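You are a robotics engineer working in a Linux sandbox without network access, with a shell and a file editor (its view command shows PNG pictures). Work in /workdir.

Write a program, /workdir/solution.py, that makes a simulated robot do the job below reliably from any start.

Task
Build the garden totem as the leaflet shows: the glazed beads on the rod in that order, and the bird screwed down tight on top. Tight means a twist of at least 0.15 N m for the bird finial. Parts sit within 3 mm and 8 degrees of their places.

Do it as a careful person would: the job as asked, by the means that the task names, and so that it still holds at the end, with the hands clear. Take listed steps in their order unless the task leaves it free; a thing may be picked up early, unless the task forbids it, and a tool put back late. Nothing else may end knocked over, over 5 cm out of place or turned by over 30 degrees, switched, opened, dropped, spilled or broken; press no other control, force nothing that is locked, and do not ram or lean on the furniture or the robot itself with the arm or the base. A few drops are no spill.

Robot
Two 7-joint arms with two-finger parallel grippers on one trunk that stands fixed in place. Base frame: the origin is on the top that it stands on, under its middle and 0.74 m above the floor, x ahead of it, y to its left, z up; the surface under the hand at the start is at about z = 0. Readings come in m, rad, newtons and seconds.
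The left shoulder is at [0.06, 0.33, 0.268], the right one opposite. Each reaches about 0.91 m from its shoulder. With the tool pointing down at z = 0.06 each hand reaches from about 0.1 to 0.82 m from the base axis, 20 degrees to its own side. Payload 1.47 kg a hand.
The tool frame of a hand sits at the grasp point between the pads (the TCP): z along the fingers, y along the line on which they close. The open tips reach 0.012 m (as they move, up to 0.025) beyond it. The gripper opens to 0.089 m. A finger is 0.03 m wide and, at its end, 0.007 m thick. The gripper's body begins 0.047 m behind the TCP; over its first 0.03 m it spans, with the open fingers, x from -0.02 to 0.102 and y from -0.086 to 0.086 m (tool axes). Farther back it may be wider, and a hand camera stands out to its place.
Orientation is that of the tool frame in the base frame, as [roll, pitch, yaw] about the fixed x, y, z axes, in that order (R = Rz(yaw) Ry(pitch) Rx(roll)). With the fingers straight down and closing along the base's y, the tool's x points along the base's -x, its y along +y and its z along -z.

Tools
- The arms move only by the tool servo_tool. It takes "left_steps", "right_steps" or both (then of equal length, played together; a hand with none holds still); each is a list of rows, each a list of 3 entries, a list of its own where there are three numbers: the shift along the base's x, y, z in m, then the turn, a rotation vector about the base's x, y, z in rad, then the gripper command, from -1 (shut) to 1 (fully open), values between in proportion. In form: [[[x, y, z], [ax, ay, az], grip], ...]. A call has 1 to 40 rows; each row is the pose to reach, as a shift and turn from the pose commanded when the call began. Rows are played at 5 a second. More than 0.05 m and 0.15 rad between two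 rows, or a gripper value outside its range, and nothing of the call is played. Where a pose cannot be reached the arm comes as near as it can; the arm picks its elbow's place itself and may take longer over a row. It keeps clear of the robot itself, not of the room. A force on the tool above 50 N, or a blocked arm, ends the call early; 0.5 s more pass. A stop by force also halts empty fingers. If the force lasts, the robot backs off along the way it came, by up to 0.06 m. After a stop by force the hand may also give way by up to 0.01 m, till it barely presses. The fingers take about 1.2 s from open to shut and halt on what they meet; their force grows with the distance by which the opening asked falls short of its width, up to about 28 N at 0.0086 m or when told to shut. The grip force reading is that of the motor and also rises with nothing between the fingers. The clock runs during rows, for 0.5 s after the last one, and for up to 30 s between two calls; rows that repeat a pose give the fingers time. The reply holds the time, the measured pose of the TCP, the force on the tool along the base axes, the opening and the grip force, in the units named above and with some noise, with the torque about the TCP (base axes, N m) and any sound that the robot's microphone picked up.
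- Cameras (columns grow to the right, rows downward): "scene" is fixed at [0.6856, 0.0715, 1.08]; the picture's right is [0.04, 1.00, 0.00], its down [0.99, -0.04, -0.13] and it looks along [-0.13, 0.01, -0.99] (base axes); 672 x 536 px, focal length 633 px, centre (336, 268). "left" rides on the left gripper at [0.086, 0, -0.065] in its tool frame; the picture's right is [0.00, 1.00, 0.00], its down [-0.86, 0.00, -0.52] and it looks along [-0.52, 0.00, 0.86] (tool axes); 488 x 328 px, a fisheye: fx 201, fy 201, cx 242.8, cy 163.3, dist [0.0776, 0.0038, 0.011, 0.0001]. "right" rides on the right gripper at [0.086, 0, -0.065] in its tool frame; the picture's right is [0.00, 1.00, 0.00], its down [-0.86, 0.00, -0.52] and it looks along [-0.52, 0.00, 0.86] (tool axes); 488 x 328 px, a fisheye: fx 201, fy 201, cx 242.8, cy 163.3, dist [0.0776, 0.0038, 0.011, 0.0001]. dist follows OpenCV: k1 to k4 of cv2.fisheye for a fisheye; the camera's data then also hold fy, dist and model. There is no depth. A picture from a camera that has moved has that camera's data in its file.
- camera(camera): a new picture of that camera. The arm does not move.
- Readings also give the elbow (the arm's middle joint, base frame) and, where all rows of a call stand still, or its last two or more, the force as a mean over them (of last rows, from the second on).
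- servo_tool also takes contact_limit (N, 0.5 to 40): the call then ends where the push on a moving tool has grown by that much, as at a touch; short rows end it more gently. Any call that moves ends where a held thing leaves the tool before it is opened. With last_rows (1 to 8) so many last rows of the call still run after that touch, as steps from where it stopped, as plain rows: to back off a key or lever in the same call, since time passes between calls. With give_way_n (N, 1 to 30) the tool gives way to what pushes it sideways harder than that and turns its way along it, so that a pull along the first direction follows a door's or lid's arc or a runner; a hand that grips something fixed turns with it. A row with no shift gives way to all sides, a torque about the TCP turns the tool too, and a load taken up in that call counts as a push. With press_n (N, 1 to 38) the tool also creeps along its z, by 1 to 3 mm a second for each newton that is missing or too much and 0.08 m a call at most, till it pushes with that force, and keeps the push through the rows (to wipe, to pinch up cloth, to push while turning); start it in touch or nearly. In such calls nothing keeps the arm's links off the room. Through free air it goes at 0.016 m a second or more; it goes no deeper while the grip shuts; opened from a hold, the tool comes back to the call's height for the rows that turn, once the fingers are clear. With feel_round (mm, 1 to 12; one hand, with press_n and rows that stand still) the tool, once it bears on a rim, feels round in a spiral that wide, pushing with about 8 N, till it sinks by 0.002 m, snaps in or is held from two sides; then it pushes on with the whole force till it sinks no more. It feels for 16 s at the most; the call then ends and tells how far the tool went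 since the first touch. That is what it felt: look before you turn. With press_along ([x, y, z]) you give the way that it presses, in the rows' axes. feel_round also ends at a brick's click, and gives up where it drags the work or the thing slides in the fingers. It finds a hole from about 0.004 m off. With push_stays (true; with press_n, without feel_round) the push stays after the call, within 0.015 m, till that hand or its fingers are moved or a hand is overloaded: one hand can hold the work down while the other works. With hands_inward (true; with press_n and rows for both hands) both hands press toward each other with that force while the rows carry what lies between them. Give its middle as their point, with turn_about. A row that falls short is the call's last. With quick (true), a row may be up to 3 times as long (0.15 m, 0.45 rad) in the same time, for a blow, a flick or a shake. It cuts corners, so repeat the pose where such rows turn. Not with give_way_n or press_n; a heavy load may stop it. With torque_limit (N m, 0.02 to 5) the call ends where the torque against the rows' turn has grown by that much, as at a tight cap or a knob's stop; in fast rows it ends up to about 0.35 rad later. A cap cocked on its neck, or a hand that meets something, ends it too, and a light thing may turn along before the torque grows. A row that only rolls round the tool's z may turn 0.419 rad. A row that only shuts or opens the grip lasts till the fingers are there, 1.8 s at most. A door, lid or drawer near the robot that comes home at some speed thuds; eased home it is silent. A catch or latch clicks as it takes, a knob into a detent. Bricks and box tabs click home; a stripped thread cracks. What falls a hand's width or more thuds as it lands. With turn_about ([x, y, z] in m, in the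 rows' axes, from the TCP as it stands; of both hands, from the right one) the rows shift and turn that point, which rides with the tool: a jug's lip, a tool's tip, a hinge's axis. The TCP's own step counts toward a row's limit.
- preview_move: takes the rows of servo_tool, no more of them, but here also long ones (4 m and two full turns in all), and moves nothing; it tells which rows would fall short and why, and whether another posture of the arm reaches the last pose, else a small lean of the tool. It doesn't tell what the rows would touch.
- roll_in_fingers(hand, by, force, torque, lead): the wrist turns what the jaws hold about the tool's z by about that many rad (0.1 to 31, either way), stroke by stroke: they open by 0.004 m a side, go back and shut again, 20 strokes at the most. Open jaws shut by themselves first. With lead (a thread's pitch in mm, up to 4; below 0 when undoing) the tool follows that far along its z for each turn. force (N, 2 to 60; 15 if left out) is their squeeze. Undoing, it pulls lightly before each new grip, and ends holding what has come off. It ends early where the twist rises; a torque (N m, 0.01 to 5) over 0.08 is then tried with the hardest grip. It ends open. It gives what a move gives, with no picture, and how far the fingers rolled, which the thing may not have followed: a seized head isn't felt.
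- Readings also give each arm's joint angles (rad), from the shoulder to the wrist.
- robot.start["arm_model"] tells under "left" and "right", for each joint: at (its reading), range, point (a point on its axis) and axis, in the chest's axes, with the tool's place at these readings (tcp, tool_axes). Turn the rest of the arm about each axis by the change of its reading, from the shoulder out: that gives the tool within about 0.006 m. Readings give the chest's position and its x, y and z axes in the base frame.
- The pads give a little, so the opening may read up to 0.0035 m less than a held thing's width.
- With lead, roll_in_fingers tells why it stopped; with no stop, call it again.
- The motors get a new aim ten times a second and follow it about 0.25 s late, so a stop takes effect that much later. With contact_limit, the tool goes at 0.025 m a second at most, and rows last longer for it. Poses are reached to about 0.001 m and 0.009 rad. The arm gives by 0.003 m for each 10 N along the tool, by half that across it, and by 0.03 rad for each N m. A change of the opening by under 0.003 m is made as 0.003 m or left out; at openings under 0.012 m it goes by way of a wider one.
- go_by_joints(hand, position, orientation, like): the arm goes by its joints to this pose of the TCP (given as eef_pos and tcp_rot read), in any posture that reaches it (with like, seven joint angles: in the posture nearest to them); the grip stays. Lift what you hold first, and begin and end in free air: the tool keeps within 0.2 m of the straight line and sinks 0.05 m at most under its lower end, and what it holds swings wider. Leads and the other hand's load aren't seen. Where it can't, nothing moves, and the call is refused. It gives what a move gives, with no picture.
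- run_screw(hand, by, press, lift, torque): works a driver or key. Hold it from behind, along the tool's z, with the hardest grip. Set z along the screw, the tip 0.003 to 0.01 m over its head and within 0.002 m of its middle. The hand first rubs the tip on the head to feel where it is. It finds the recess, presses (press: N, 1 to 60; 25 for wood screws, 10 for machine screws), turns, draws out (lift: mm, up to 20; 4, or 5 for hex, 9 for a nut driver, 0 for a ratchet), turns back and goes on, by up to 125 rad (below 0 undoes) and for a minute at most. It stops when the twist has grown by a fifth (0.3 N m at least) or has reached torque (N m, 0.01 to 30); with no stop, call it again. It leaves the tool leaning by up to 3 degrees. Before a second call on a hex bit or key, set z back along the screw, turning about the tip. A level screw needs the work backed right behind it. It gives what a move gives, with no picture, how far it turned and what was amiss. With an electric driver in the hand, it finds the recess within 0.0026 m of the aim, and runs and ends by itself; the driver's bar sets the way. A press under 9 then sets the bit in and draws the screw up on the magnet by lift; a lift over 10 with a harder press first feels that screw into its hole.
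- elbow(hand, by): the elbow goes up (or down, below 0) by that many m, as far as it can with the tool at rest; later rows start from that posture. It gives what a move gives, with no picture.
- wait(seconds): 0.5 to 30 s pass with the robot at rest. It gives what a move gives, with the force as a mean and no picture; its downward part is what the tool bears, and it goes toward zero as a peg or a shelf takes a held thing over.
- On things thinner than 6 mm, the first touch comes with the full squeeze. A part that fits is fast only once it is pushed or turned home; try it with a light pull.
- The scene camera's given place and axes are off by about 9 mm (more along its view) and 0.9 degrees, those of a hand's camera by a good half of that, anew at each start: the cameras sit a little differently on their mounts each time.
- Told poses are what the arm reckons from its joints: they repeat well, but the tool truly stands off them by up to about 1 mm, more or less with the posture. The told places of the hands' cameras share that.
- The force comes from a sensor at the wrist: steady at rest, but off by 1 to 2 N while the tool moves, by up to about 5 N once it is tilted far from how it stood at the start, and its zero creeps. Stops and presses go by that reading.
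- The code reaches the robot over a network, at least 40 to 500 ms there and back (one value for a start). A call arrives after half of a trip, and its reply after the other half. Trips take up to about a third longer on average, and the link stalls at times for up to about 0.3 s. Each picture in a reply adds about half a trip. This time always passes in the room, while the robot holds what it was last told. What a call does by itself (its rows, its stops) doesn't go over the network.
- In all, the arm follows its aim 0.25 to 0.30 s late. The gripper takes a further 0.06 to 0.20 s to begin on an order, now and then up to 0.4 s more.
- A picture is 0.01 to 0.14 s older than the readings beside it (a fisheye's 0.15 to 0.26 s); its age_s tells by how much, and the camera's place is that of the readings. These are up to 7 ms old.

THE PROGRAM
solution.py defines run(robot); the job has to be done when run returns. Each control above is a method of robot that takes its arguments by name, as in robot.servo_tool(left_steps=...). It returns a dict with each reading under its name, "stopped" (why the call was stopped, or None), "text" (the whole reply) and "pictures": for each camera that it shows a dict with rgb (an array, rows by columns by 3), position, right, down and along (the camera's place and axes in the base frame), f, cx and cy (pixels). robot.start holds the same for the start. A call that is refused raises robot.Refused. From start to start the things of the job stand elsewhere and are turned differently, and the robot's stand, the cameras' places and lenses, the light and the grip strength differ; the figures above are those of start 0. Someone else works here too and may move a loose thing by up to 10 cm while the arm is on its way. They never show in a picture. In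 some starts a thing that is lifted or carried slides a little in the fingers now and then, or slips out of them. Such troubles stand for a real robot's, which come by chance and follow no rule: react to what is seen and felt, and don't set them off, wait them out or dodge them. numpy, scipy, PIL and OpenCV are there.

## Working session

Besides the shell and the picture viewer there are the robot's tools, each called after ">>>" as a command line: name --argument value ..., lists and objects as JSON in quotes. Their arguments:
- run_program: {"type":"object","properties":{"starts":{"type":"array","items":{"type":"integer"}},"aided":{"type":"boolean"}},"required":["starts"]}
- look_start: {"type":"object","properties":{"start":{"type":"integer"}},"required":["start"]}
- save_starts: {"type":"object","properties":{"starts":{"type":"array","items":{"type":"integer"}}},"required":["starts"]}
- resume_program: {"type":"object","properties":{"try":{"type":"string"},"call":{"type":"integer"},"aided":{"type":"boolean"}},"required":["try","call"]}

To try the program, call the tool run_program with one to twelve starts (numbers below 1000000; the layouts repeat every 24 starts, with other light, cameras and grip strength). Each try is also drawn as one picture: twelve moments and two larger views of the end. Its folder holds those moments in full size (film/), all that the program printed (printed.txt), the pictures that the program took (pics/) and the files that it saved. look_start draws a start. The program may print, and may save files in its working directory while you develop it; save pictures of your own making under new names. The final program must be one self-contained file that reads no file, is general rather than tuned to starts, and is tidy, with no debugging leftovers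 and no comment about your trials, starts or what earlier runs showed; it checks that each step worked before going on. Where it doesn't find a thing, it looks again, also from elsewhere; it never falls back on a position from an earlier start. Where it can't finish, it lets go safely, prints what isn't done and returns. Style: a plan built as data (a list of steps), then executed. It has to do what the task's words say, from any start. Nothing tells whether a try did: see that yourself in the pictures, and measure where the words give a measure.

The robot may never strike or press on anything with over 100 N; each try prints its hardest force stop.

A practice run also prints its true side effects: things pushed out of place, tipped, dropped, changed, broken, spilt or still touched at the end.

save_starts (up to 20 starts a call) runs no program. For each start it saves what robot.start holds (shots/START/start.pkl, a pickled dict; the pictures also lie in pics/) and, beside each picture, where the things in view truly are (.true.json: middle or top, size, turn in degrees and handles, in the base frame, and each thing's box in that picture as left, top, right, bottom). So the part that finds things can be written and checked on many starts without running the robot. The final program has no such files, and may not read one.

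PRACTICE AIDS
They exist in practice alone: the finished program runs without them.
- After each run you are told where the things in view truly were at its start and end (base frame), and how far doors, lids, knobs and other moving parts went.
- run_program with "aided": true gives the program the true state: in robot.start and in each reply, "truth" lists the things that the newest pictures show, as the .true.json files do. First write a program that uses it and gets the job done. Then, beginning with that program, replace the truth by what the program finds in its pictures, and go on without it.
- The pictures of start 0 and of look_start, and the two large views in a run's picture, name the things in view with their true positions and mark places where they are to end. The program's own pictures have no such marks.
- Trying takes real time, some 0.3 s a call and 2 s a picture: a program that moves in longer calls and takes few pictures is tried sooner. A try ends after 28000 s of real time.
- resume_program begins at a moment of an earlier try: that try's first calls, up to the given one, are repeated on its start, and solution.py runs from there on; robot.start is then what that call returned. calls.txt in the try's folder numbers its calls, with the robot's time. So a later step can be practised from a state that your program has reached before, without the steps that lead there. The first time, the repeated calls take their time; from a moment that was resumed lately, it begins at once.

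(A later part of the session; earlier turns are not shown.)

```bash
cd /workdir && wc -l src/*.py && cat src/10_geometry.py src/20_things.py src/30_vision.py
```

```text
  111 src/10_geometry.py
   98 src/20_things.py
  204 src/30_vision.py
   47 src/35_survey.py
  106 src/37_parts.py
   82 src/40_room.py
   72 src/50_chain.py
  385 src/60_arm.py
  219 src/70_scout.py
  236 src/75_grasps.py
  327 src/80_job.py
 1887 total
"""Builds the garden totem: six glazed beads on the rod in the leaflet's order, and the bird screwed down on top.

The things are found by their colours and placed by fitting their outlines to pictures from the hand cameras, which are
first calibrated on the totem's foot. Every move is checked against a model of the room. The hole of each part is found
by feel. The plan is a list of steps (see build_plan); each step checks its result and is tried again if need be.
"""
from contextlib import suppress

import cv2
import numpy as np
from scipy.ndimage import map_coordinates
from scipy.sparse.csgraph import dijkstra
from scipy.spatial.transform import Rotation

UP = np.array([0.0, 0.0, 1.0])
MM = 0.001


class Trouble(Exception):
    """An attempt did not work; the step may be tried again."""


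class OutOfReach(Trouble):
    """An arm has no posture or no clear way for what is asked; nothing has moved."""


# ---------------------------------------------------------------- geometry

def unit(v):
    v = np.asarray(v, float)
    return v / np.maximum(np.linalg.norm(v, axis=-1, keepdims=True), 1e-12)


def turn(vector):
    return Rotation.from_rotvec(vector).as_matrix()


def turn_vector(matrix):
    return Rotation.from_matrix(matrix).as_rotvec()


def roll_pitch_yaw(R):
    yaw = np.arctan2(R[1, 0], R[0, 0])
    rest = turn(-yaw * UP) @ R
    return np.array([np.arctan2(-rest[1, 2], rest[1, 1]), np.arctan2(-rest[2, 0], rest[0, 0]), yaw])


def angle_between(a, b):
    return float(np.arccos(np.clip(unit(a) @ unit(b), -1, 1)))


def swing(a, b):
    """The shortest turn that takes direction a to direction b."""
    axis = np.cross(a, b)
    if np.linalg.norm(axis) < 1e-9:
        axis = np.cross(a, [0.36, 0.48, 0.8])
    return turn(unit(axis) * angle_between(a, b))


def grid(xs, ys, zs):
    return np.stack(np.meshgrid(xs, ys, zs), -1).reshape(-1, 3)


def spread_directions(count):
    """Directions spread evenly over the sphere."""
    z = 1 - 2 * (np.arange(count) + 0.5) / count
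    angle = np.arange(count) * np.pi * (3 - np.sqrt(5))
    return np.c_[np.sqrt(1 - z * z) * np.cos(angle), np.sqrt(1 - z * z) * np.sin(angle), z]


def leaning(heading, lean):
    """Tool axes with the fingers leaning toward a heading; the camera is on the low side for lean > 0."""
    z = np.array([np.sin(lean) * np.cos(heading), np.sin(lean) * np.sin(heading), -np.cos(lean)])
    y = np.array([-np.sin(heading), np.cos(heading), 0.0])
    return np.column_stack([np.cross(y, z), y, z])


class Pose:
    """A place p with axes R."""

    def __init__(self, p, R=np.eye(3)):
        self.p, self.R = np.array(p, float), np.array(R, float)

    def __matmul__(self, other):
        return Pose(self.p + self.R @ other.p, self.R @ other.R)

    def inverse(self):
        return Pose(-self.R.T @ self.p, self.R.T)

    def shifted(self, by):
        return Pose(self.p + by, self.R)

    def backed(self, distance):
        return self.shifted(-distance * self.axis)

    def outward(self, points):
        return np.asarray(points) @ self.R.T + self.p

    def inward(self, points):
        return (np.asarray(points) - self.p) @ self.R

    def toward(self, other, share):
        return Pose(self.p + share * (other.p - self.p), turn(share * turn_vector(other.R @ self.R.T)) @ self.R)

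    @property
    def axis(self):
        return self.R[:, 2]

    @property
    def tilt(self):
        return angle_between(self.axis, UP)


# ---------------------------------------------------------------- the things of the job

class Turned:
    """A convex solid of revolution about z, from (height, radius) pairs in mm."""

    def __init__(self, rings):
        self.z, self.r = np.array(rings, float).T * MM
        angle = np.linspace(0, 2 * np.pi, 48, endpoint=False)
        self.points = np.vstack([np.c_[r * np.cos(angle), r * np.sin(angle), np.full(48, z)]
                                 for z, r in zip(self.z, self.r)])

    def reach(self, directions):
        sideways = np.hypot(directions[:, 0], directions[:, 1])
        return (np.outer(directions[:, 2], self.z) + np.outer(sideways, self.r)).max(1)

    def gap(self, points):
        sideways, z = np.hypot(points[..., 0], points[..., 1]), points[..., 2]
        gap = np.maximum(self.z[0] - z, z - self.z[-1])
        for z0, r0, (out, up) in zip(self.z, self.r, unit(np.c_[np.diff(self.z), -np.diff(self.r)])):
            gap = np.maximum(gap, out * (sideways - r0) + up * (z - z0))
        return gap


class Ellipsoid:
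    """An ellipsoid in the xz plane: middle and half axes in mm, nose-up pitch in degrees."""

    def __init__(self, x, z, pitch, half_axes):
        self.middle = np.array([x, 0, z]) * MM
        self.axes = turn([0, -np.radians(pitch), 0]) @ np.diag(half_axes) * MM
        self.points = self.middle + spread_directions(400) @ self.axes.T

    def reach(self, directions):
        return directions @ self.middle + np.linalg.norm(directions @ self.axes, axis=1)

    def gap(self, points):
        local, half_axes = points - self.middle, np.linalg.norm(self.axes, axis=0)
        return np.maximum((np.linalg.norm(local @ np.linalg.inv(self.axes).T, axis=-1) - 1) * half_axes.min(),
                          np.linalg.norm(local, axis=-1) - half_axes.max())


class Shape:
    """A thing as convex solids, with its glaze: an OpenCV hue band and least saturation, or the name of a mask.

    `in_shade` is a wider band that also takes in its shaded side. The thing is widest at the height `waist`.
    With `dark_base` its lower edge is lost in its own shadow.
    """

    def __init__(self, solids, glaze, in_shade=None, waist=0.0, dark_base=False):
        self.solids, self.glaze, self.in_shade = solids, glaze, in_shade or glaze
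        self.waist, self.dark_base = waist, dark_base
        self.points = np.vstack([solid.points for solid in solids])
        self.height = np.ptp(self.points[:, 2])
        self.radius = np.hypot(self.points[:, 0], self.points[:, 1]).max()
        self.bound = np.linalg.norm(self.points, axis=1).max()

    def depth(self, R):
        """How far the shape reaches below its middle when it is turned by R."""
        return -(self.points @ R[2]).min()

    def gap(self, points):
        """At least how far points in the shape's own axes are from it."""
        gap = np.linalg.norm(points, axis=-1) - self.bound
        near = gap < 0.03
        gap[near] = np.maximum(gap[near], np.minimum.reduce([solid.gap(points[near]) for solid in self.solids]))
        return gap


def bead(upper_rings, glaze):
    """A bead that is the same either way up."""
    return Shape([Turned([(-z, r) for z, r in upper_rings[::-1]] + upper_rings)], glaze)


SHAPES = {
    "drum": bead([(12, 27.8), (16, 26.6), (19, 24.4)], (100, 122, 70)),
    "disc": bead([(3, 29.1), (6, 28.4), (8, 26.3)], "grey"),
    "ball": bead([(4, 23.6), (10, 22.6), (15, 20.6), (18, 18.3), (20, 15)], (5, 14, 160)),
    "fluted": bead([(4, 27.5), (7, 26.5), (9, 24.3)], (30, 70, 65)),
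    "cone": Shape([Turned([(-16.5, 23.3), (-14, 24.8), (-10, 25), (-4, 23.2), (5, 18.7), (16.5, 12.1)])],
                  (172, 4, 130), waist=-0.0105),
    "barrel": bead([(3, 17.7), (8, 17), (11, 15.7), (13, 13.5)], (17, 30, 165)),
    "lozenge": bead([(2, 25.3), (9, 20), (17, 11.6)], (126, 155, 70)),
    "bird": Shape([Turned([(-27, 13.6), (-25.5, 14.6), (-14.2, 14.6), (-12.7, 13.6)]),
                   Ellipsoid(-0.1, 1.2, 12.7, [23.7, 13, 13.9]),
                   Ellipsoid(15.7, 17.7, 0, [9.05, 9.05, 9.05]),
                   Ellipsoid(-24, 5, -29.2, [11.5, 6.6, 3.2])], (74, 98, 70), in_shade=(50, 98, 58)),
}
CONE_ON_SIDE = 2.05                                     # the tilt of the cone when it has fallen over
FOOT = Shape([Turned([(12, 73.9), (37, 73.9), (39, 72.7)])], "grey", dark_base=True)
BENCH = np.array([[-0.63, -0.645], [0.63, 0.185]])      # corners in the board's axes; furniture stands behind it
BOARD = np.array([0.31, 0.14, 0.012])                   # half length, half width, height
FOOT_RADIUS, FOOT_RIM, FOOT_TOP = 0.075, 0.042, 0.044   # the beads rest on a washer
ROD_RADIUS, ROD_TOP = 0.004, 0.228
LEAFLET = np.array([0.21, 0.0965, 0.265])               # half width, half depth, height; it faces its own +y
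LEAFLET_SLOPE = np.array([0, -0.157, 0.265])            # from the sheet's lower edge to its upper edge
LEAFLET_ROOF = np.array([(0, np.cos(a), np.sin(a)) for a in np.linspace(0.535, 3.005, 12)])     # normals, front to back
PARTS_TOP = 0.055                                       # loose parts lie below this height


# ---------------------------------------------------------------- pictures

class Camera:
    """One of the robot's cameras, with its offset from the told place as far as that is known."""

    def __init__(self, robot, name):
        self.robot, self.name, self.mount = robot, name, Pose([0, 0, 0])
        self.foot = None        # where the foot stands by this camera's pictures

    def view(self):
        return View(self.robot.camera(camera=self.name)["pictures"][self.name], self)


class View:
    """One picture, with masks for the kinds of surface in it."""

    def __init__(self, picture, camera):
        self.rgb = np.ascontiguousarray(picture["rgb"])
        axes = np.column_stack([picture["right"], picture["down"], picture["along"]])
        self.told = Pose(picture["position"], Rotation.from_matrix(axes).as_matrix())
        self.camera = camera
        self.focal = np.array([picture["f"], picture.get("fy", picture["f"])])
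        self.centre = np.array([picture["cx"], picture["cy"]])
        self.fisheye = picture.get("model") == "fisheye"
        self.angles = np.linspace(0, 1.5, 1500)
        self.radii = (self.angles * np.polyval(np.r_[picture["dist"][::-1], 1], self.angles ** 2)
                      if self.fisheye else np.tan(self.angles))
        smooth = cv2.GaussianBlur(self.rgb, (0, 0), 0.7)
        self.hsv = cv2.cvtColor(smooth, cv2.COLOR_RGB2HSV)
        logs = np.log(smooth.astype(np.float32) + 1)
        light, warmth = logs[..., 1], logs[..., 0] - logs[..., 2]
        plain = np.abs(light - (logs[..., 0] + logs[..., 2]) / 2) < 0.11
        brown = plain & (warmth > 0.33) & (warmth < 0.85) & (self.hsv[..., 2] > 60)
        warmth -= np.percentile(warmth[brown], 75) - 0.04 if brown.sum() > 500 else 0.5
        bench = plain & (np.abs(warmth) < 0.14) & (self.hsv[..., 2] > 40)
        light = light - (np.percentile(light[bench], 92) if bench.sum() > 500 else 5.2)
        grey = plain & (warmth < -0.14) & (warmth > -0.7) & (self.hsv[..., 2] > 48)
        self.masks = {"bench": bench, "wood": bench & (light > -0.42), "board": bench & (light <= -0.42),
                      "grey": grey, "white": grey & (light > -0.38), "stone": grey & (light < -0.2)}

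    @property
    def pose(self):
        return self.told @ self.camera.mount

    def rays(self, pixels):
        """Directions of pixels in the camera's own axes."""
        flat = (pixels - self.centre) / self.focal
        angle = np.interp(np.linalg.norm(flat, axis=-1, keepdims=True), self.radii, self.angles)
        return np.concatenate([unit(flat) * np.sin(angle), np.cos(angle)], -1)

    def pixels_of_rays(self, rays):
        angle = np.arctan2(np.linalg.norm(rays[..., :2], axis=-1, keepdims=True), rays[..., 2:])
        return self.centre + self.focal * unit(rays[..., :2]) * np.interp(angle, self.angles, self.radii)

    def pixels(self, points):
        return self.pixels_of_rays(self.pose.inward(points))

    def on_level(self, pixels, z):
        """Where the pixels' rays meet the height z."""
        pose = self.pose
        rays = self.rays(pixels) @ pose.R.T
        return pose.p + rays * (z - pose.p[2]) / np.minimum(rays[..., 2:], -1e-3)

    def shows(self, pixels, border=4):
        """Which pixels lie in the picture, off the lens's dark rim and the gripper's body."""
        height, width = self.rgb.shape[:2]
        inside = ((pixels > border) & (pixels < [width - 1 - border, height - 1 - border])).all(-1)
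        if self.fisheye:
            inside &= (np.linalg.norm(pixels - self.centre, axis=-1) < 0.46 * width) & (pixels[..., 1] < 0.89 * height)
        return inside

    def sample(self, image, pixels, order=1):
        return map_coordinates(image, [pixels[..., 1], pixels[..., 0]], order=order, mode="nearest", output=float)

    def mask(self, glaze):
        """Pixels of a named kind of surface, or of a hue band with a least saturation."""
        if glaze not in self.masks:
            hue, saturation, value = np.moveaxis(self.hsv, -1, 0)
            low, high, least = glaze
            in_band = (hue.astype(int) - low) % 180 <= (high - low) % 180
            self.masks[glaze] = in_band & (saturation > least) & (value > 30)
        return self.masks[glaze].view(np.uint8)

    def blot(self, glaze, centres, radii):
        """Take what some balls cover out of a mask."""
        sizes = self.focal[0] * radii / np.linalg.norm(centres - self.pose.p, axis=1)
        for pixel, size in zip(self.pixels(centres), sizes):
            cv2.circle(self.mask(glaze), (round(pixel[0]), round(pixel[1])), round(size), 0, -1)

    def finds(self, glaze, points):
        """Which points lie on pixels of a glaze."""
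        pixels = self.pixels(points)
        shown = self.shows(pixels)
        at = np.rint(pixels * shown[..., None]).astype(int)
        return shown & (self.mask(glaze)[at[..., 1], at[..., 0]] > 0)


# ---------------------------------------------------------------- fitting a shape's outline

def outline(view, shape, pose, spacing=2.5):
    """The shape's outline in a view: rays and outward normals in camera axes, and the solid that each touches."""
    local = view.pose.inverse() @ pose
    frame = swing(UP, unit(local.p))
    hulls = []
    for solid in shape.solids:
        points = local.outward(solid.points) @ frame
        flat = (points[:, :2] / np.maximum(points[:, 2:], 1e-3)).astype(np.float32)
        corners = cv2.convexHull(flat)[:, 0].astype(float)
        sides = np.roll(corners, -1, 0) - corners
        hulls.append((corners, sides, unit(sides[:, ::-1] * [1, -1])))
    rays, normals, owners = [], [], []
    for k, (corners, sides, outward) in enumerate(hulls):
        way = np.r_[0, np.cumsum(np.linalg.norm(sides, axis=1))]
        count = int(np.clip(way[-1] * view.focal[0] / spacing, 16, 120))
        at = (np.arange(count) + 0.5) * way[-1] / count
        side = np.searchsorted(way, at) - 1
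        flat = corners[side] + unit(sides[side]) * (at - way[side])[:, None]
        free = np.ones(count, bool)
        for j, (other, _, facing) in enumerate(hulls):
            if j != k:
                free &= ((flat[:, None] - other) * facing).sum(-1).max(1) > 1.5 / view.focal[0]
        flat, facing = flat[free], outward[side][free]
        rays.append(unit(np.c_[flat, np.ones(len(flat))]) @ frame.T)
        normals.append(unit(np.c_[facing, -(facing * flat).sum(1)]) @ frame.T)
        owners.append(np.full(len(flat), k))
    rays, normals, owners = np.vstack(rays), np.vstack(normals), np.concatenate(owners)
    lit = (normals @ view.pose.R[2] > -0.03) | (not shape.dark_base)
    return rays[lit], normals[lit], owners[lit]


class Edges:
    """The edge found in a view along a shape's expected outline, as planes through the camera."""

    def __init__(self, view, shape, pose, search):
        rays, normals, owners = outline(view, shape, pose)
        pixels = view.pixels_of_rays(rays)
        across = unit(view.pixels_of_rays(rays + 1e-3 * normals) - pixels)
        offsets = np.arange(-search - 2.5, search + 2.6, 0.5)
        glazed = view.sample(view.mask(shape.in_shade), pixels[:, None] + across[:, None] * offsets[:, None])
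        windows = np.lib.stride_tricks.sliding_window_view(glazed, 11, axis=1)
        step = windows[..., :5].mean(-1) - windows[..., 6:].mean(-1)
        best = np.argmax(step - 0.15 * (offsets[5:-5] / search) ** 2, axis=1)
        found = pixels + across * offsets[5:-5][best, None]
        fine = np.arange(-3, 3.01, 0.25)
        for _ in range(2):
            line = found[:, None] + across[:, None] * fine[:, None]
            colours = np.stack([view.sample(view.rgb[..., k], line) for k in range(3)], -1)
            outside = colours[:, -3:].mean(1)
            contrast = colours[:, :3].mean(1) - outside
            share = ((colours - outside[:, None]) * contrast[:, None]).sum(-1) / ((contrast ** 2).sum(1) + 1)[:, None]
            found = found + across * np.clip(np.clip(share, 0, 1).sum(1) * 0.25 - 3.125, -1.2, 1.2)[:, None]
        visible = view.shows(pixels) & view.shows(found) & (outside.max(1) > 36)
        good = visible & (step[np.arange(len(best)), best] > 0.55) & (np.linalg.norm(contrast, axis=1) > 12)
        measured = view.rays(found[good])
        self.view, self.expected, self.visible = view, len(rays), int(visible.sum())
        self.normals = unit(normals[good] - measured * (normals[good] * measured).sum(1, keepdims=True))
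        self.owners = owners[good]

    def misses(self, shape, pose, mount):
        """By how many pixels each found edge lies outside the shape."""
        camera = pose.inverse() @ self.view.told @ mount
        normals = self.normals @ camera.R.T
        reach = np.zeros(len(normals))
        for k, solid in enumerate(shape.solids):
            reach[self.owners == k] = solid.reach(normals[self.owners == k])
        return (normals @ camera.p - reach) * self.view.focal[0] / np.linalg.norm(camera.p)


def nudged(pose, change):
    """A pose shifted along and turned about its own axes."""
    return pose @ Pose(change[:3], turn(change[3:]))


def least_change(misses, spreads, rounds=3, scale=0.5):
    """Robust least squares for a small change whose terms are expected to be about as large as `spreads`."""
    free = np.flatnonzero(spreads)
    change, basis = np.zeros(len(spreads)), np.diag(spreads)[free]
    for _ in range(rounds):
        now = misses(change)
        slopes = np.array([(misses(change + 1e-3 * b) - now) * 1e3 for b in basis])
        weighted = slopes / (1 + (now / scale) ** 2)
        step = np.linalg.solve(weighted @ slopes.T + np.eye(len(free)), weighted @ now + change[free] / spreads[free])
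        change = change - step @ basis
    return change


class Fit:
    """A shape's pose, fitted to its outline in some views. `spreads` tells how free each term of the pose is."""

    def __init__(self, shape, pose, views, spreads, searches=(8, 4, 2.5)):
        self.shape, self.pose = shape, pose
        for search in searches:
            self.edges = [Edges(view, shape, self.pose, search) for view in views]
            self.pose = nudged(self.pose, least_change(lambda c: self.misses(nudged(self.pose, c)),
                                                       np.array(spreads), scale=search / 5))
        agreed = np.array([(1 / (1 + (e.misses(shape, self.pose, e.view.camera.mount) / 0.8) ** 2)).sum()
                           for e in self.edges])
        expected = np.array([max(e.visible, 0.6 * e.expected, 1) for e in self.edges])
        self.quality, self.worst = agreed.sum() / expected.sum(), (agreed / expected).min()

    def misses(self, pose):
        return np.concatenate([e.misses(self.shape, pose, e.view.camera.mount) for e in self.edges])
```

```bash
cd /workdir && cat src/35_survey.py src/40_room.py src/50_chain.py
```

```text
# ---------------------------------------------------------------- finding the board, the leaflet and the foot

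def flat_pose(x, y, yaw):
    return Pose([x, y, 0], turn([0, 0, yaw]))


def rectangle_rim(middle, half_a, half_b):
    """Points round a rectangle, and the outward direction at each."""
    points, outward = [], []
    for out, along in ((half_a, half_b), (half_b, half_a)):
        share = np.linspace(-0.88, 0.88, int(np.linalg.norm(along) / 0.02))[:, None]
        for side in (-1, 1):
            points.append(middle + side * np.array(out) + share * along)
            outward.append(np.tile(side * unit(out), (len(share), 1)))
    return np.vstack(points), np.vstack(outward)


CIRCLE = np.c_[np.cos(np.arange(24) * np.pi / 12), np.sin(np.arange(24) * np.pi / 12), np.zeros(24)]
RIMS = {   # rim points, outward directions, what lies inside the rim, what lies outside it
    "board": (*rectangle_rim(UP * BOARD[2], BOARD * [1, 0, 0], BOARD * [0, 1, 0]), "board", "wood"),
    "leaflet": (*rectangle_rim(LEAFLET * [0, 1, 0] + LEAFLET_SLOPE / 2, LEAFLET * [1, 0, 0], LEAFLET_SLOPE / 2),
                "white", "bench"),
    "foot": (CIRCLE * FOOT_RADIUS + UP * 0.03, CIRCLE, "stone", "board"),
}


def find_rim(name, views, about, spans, step, finest):
    """Search a grid of places round a pose, ever finer, for a thing's rim; gives its pose and the rim's share seen."""
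    rim, outward, inner, outer = RIMS[name]
    arm = np.abs(rim[:, 0]).max()
    while True:
        steps = np.array([step, step, 1.5 * step / arm])
        counts = np.ceil(np.array(spans) / steps - 1e-6)
        places = grid(*[np.arange(-n, n + 1) * size for n, size in zip(counts, steps)])
        turns = about.R @ turn(places[:, 2:] * UP)
        middles = about.outward(places * [1, 1, 0])[:, None]
        inside, outside = (middles + (rim + side * max(0.8 * step, finest) * outward) @ turns.transpose(0, 2, 1)
                           for side in (-1, 1))
        score = sum((view.finds(inner, inside) & view.finds(outer, outside)).mean(1) for view in views)
        best = places[np.argmax(score)]
        near = (np.abs(places - best) <= 2.1 * steps).all(1) & (score >= 0.95 * score.max())
        about = about @ flat_pose(*places[near].mean(0))
        if step < 0.6 * finest:
            return about, score.max()
        spans, step = 1.5 * steps * (counts > 0), step / 2


# ---------------------------------------------------------------- what is where

def cylinder_gap(points, radius, low, high):
    """Distance from points to a cylinder about the z axis; negative inside."""
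    side = np.hypot(points[..., 0], points[..., 1]) - radius
    end = np.maximum(low - points[..., 2], points[..., 2] - high)
    return np.hypot(np.maximum(side, 0), np.maximum(end, 0)) + np.minimum(np.maximum(side, end), 0)


def box_gap(points, low, high):
    """Distance from points to a box along the axes; negative inside."""
    over = np.maximum(np.subtract(low, points), np.subtract(points, high))
    return np.linalg.norm(np.maximum(over, 0), axis=-1) + np.minimum(over.max(-1), 0)


class Room:
    """The places of all things. The board's y axis points to the bench's front edge."""

    def __init__(self):
        self.board = self.foot = self.leaflet = None
        self.back = -BENCH[0, 1]
        self.leaflet_doubt = 0.02
        self.loose = {}
        self.stack = []

    def seat(self, name):
        """Where the middle of a part sits on the rod."""
        below = self.stack[:self.stack.index(name)] if name in self.stack else self.stack
        return self.foot.p + UP * (FOOT_TOP + sum(SHAPES[n].height for n in below) + SHAPES[name].height / 2)

    def off_board(self, p):
        return (np.abs(self.board.inward(p)[:2]) - BOARD[:2]).max()

    def support(self, p):
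        """Height of the surface under a point."""
        return 0.0 if self.off_board(p) > 0 else BOARD[2]

    def level_ground(self, p, radius):
        """Whether a part at this place cannot be leaning on the board's edge."""
        return not -0.004 < self.off_board(p) < radius + 0.004

    def on_bench(self, p):
        return box_gap(self.board.inward(p)[..., :2], *BENCH) < 0.02

    def ground_gap(self, points):
        """Distance to the table and the board."""
        half = BOARD + [3 * MM, 3 * MM, 0]
        return np.minimum(points[..., 2], box_gap(self.board.inward(points), -half, half))

    def totem_gap(self, points):
        local = points - self.foot.p
        gap = np.minimum(cylinder_gap(local, FOOT_RADIUS, 0, FOOT_RIM), cylinder_gap(local, ROD_RADIUS, 0, ROD_TOP))
        for name in self.stack:
            shape, local = SHAPES[name], points - self.seat(name)
            to_part = cylinder_gap(local, shape.radius, -0.03, 0.037) if name == "bird" else shape.gap(local)
            gap = np.minimum(gap, to_part)
        return gap

    def leaflet_gap(self, points):
        """Distance to the leaflet, which stands like a tent."""
        local = self.leaflet.inward(points) - LEAFLET * [0, 1, 0] - LEAFLET_SLOPE
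        off_roof, off_end = (local @ LEAFLET_ROOF.T).max(-1), np.abs(local[..., 0]) - LEAFLET[0]
        return np.hypot(np.maximum(off_roof, 0), np.maximum(off_end, 0))

    def furniture_gap(self, points):
        """Distance to the leaflet and to what stands behind the bench."""
        return np.minimum(self.leaflet_gap(points) - self.leaflet_doubt, self.board.inward(points)[..., 1] + self.back)

    def parts_gap(self, points, skip=None):
        """Distance to the loose parts, less an allowance for how well they are known."""
        gap = np.ones(points.shape[:-1])
        for name, pose in self.loose.items():
            if name != skip:
                gap = np.minimum(gap, SHAPES[name].gap(pose.inward(points)) - 3 * MM)
        return gap

    def hidden(self, eyes, target, clearance=0.0):
        """From which places the leaflet or the totem is in the way of a look at the target."""
        line = target + np.linspace(0, 1, 60)[:, None] * (np.asarray(eyes)[..., None, :] - target)
        return np.minimum(self.leaflet_gap(line), self.totem_gap(line)).min(-1) <= clearance


# ---------------------------------------------------------------- arm kinematics

class Chain:
    """Kinematics of one arm from the robot's own description, for many postures at once."""

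    SEEDS = np.array([[0.0, 0.2, 0.0, 1.7, 0.0, 1.2, 0.0],
                      [1.2, -0.6, -0.9, 2.0, -0.5, 1.5, 0.0],
                      [-1.2, -0.4, 1.0, 2.0, 0.4, 1.4, 0.0],
                      [-0.5, 0.7, 0.8, 1.5, -0.6, 1.3, 0.0],
                      [0.4, 0.6, -0.6, 1.5, 0.5, 1.3, 0.0]])

    def __init__(self, model, chest):
        self.at = np.array(model["at"])
        self.low, self.high = np.array(model["range"]).T
        self.points = np.array(model["point"]) + chest
        self.axes = unit(model["axis"])
        self.ends = np.vstack([self.points[1:], np.array(model["tcp"]) + chest])
        self.tool = Rotation.from_matrix(np.array(model["tool_axes"]).T).as_matrix()
        self.skew = np.cross(np.eye(3)[None], self.axes[:, None])
        self.shoulder = self.points[0]
        self.wrist_sense = np.sign(self.axes[6] @ self.tool[:, 2])

    def forward(self, q):
        """Tool places, tool axes, joint points and joint axes for rows of joint angles."""
        change = (q - self.at)[:, :, None, None]
        R, p = np.broadcast_to(np.eye(3), (len(q), 3, 3)), np.broadcast_to(self.shoulder, (len(q), 3))
        points, axes = [], []
        for j, K in enumerate(self.skew):
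            points.append(p)
            axes.append(R @ self.axes[j])
            R = R @ (np.eye(3) + np.sin(change[:, j]) * K + (1 - np.cos(change[:, j])) * (K @ K))
            p = p + R @ (self.ends[j] - self.points[j])
        return p, R @ self.tool, np.stack(points, 1), np.stack(axes, 1)

    def follow(self, q, p_goal, R_goal, rounds, turret=(-np.pi, np.pi)):
        """Least joint motion from q to the goals, the first joint within `turret`; also tells which were reached."""
        q = q.copy()
        for k in range(rounds + 1):
            p, R, points, axes = self.forward(q)
            miss = np.hstack([p_goal - p, 0.3 * turn_vector(R_goal @ R.transpose(0, 2, 1))])
            if k == rounds:
                return q, np.linalg.norm(miss, axis=1) < 0.5 * MM
            J = np.concatenate([np.cross(axes, p[:, None] - points), 0.3 * axes], 2)
            J[(q[:, 0] <= turret[0]) | (q[:, 0] >= turret[1]), 0] = 0
            step = (J @ np.linalg.solve(J.transpose(0, 2, 1) @ J + 1e-4 * np.eye(6), miss[..., None]))[..., 0]
            q += step * np.minimum(1, 0.4 / np.maximum(np.abs(step).max(1, keepdims=True), 1e-9))
            q[:, :6] = np.clip(q[:, :6], self.low[:6], self.high[:6])
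            q[:, 0] = np.clip(q[:, 0], *turret)

    def postures(self, poses, near, turret):
        """Several postures for each tool pose: the joint angles, and the number of the pose each belongs to."""
        p = np.array([pose.p for pose in poses])
        R = np.array([pose.R for pose in poses])
        reach = p - 0.25 * R[:, :, 2] - self.shoulder
        q = np.tile(np.vstack([self.SEEDS, near]), (len(poses), 1, 1))
        q[:, :-1, 0] += (self.axes[0, 2] * np.arctan2(reach[:, 1], reach[:, 0]))[:, None]
        q[..., 2] += q[..., 0] - np.clip(q[..., 0], *turret)
        q[..., 0] = np.clip(q[..., 0], turret[0] + 0.05, turret[1] - 0.05)
        owner = np.repeat(np.arange(len(poses)), q.shape[1])
        q, p, R = q.reshape(-1, 7), p[owner], R[owner]
        _, now, _, axes = self.forward(q)
        q[:, 6] += np.arctan2((np.cross(now[:, :, 1], R[:, :, 1]) * axes[:, 6]).sum(1),
                              (now[:, :, 1] * R[:, :, 1]).sum(1))
        q, reached = self.follow(q, p, R, 16, turret)
        q[:, 6] = (q[:, 6] + np.pi) % (2 * np.pi) - np.pi
        return q[reached], owner[reached]

    def spare(self, q):
        """How far the joints are from the nearest end of their range."""
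        return np.minimum(q - self.low, self.high - q).min(-1)
```

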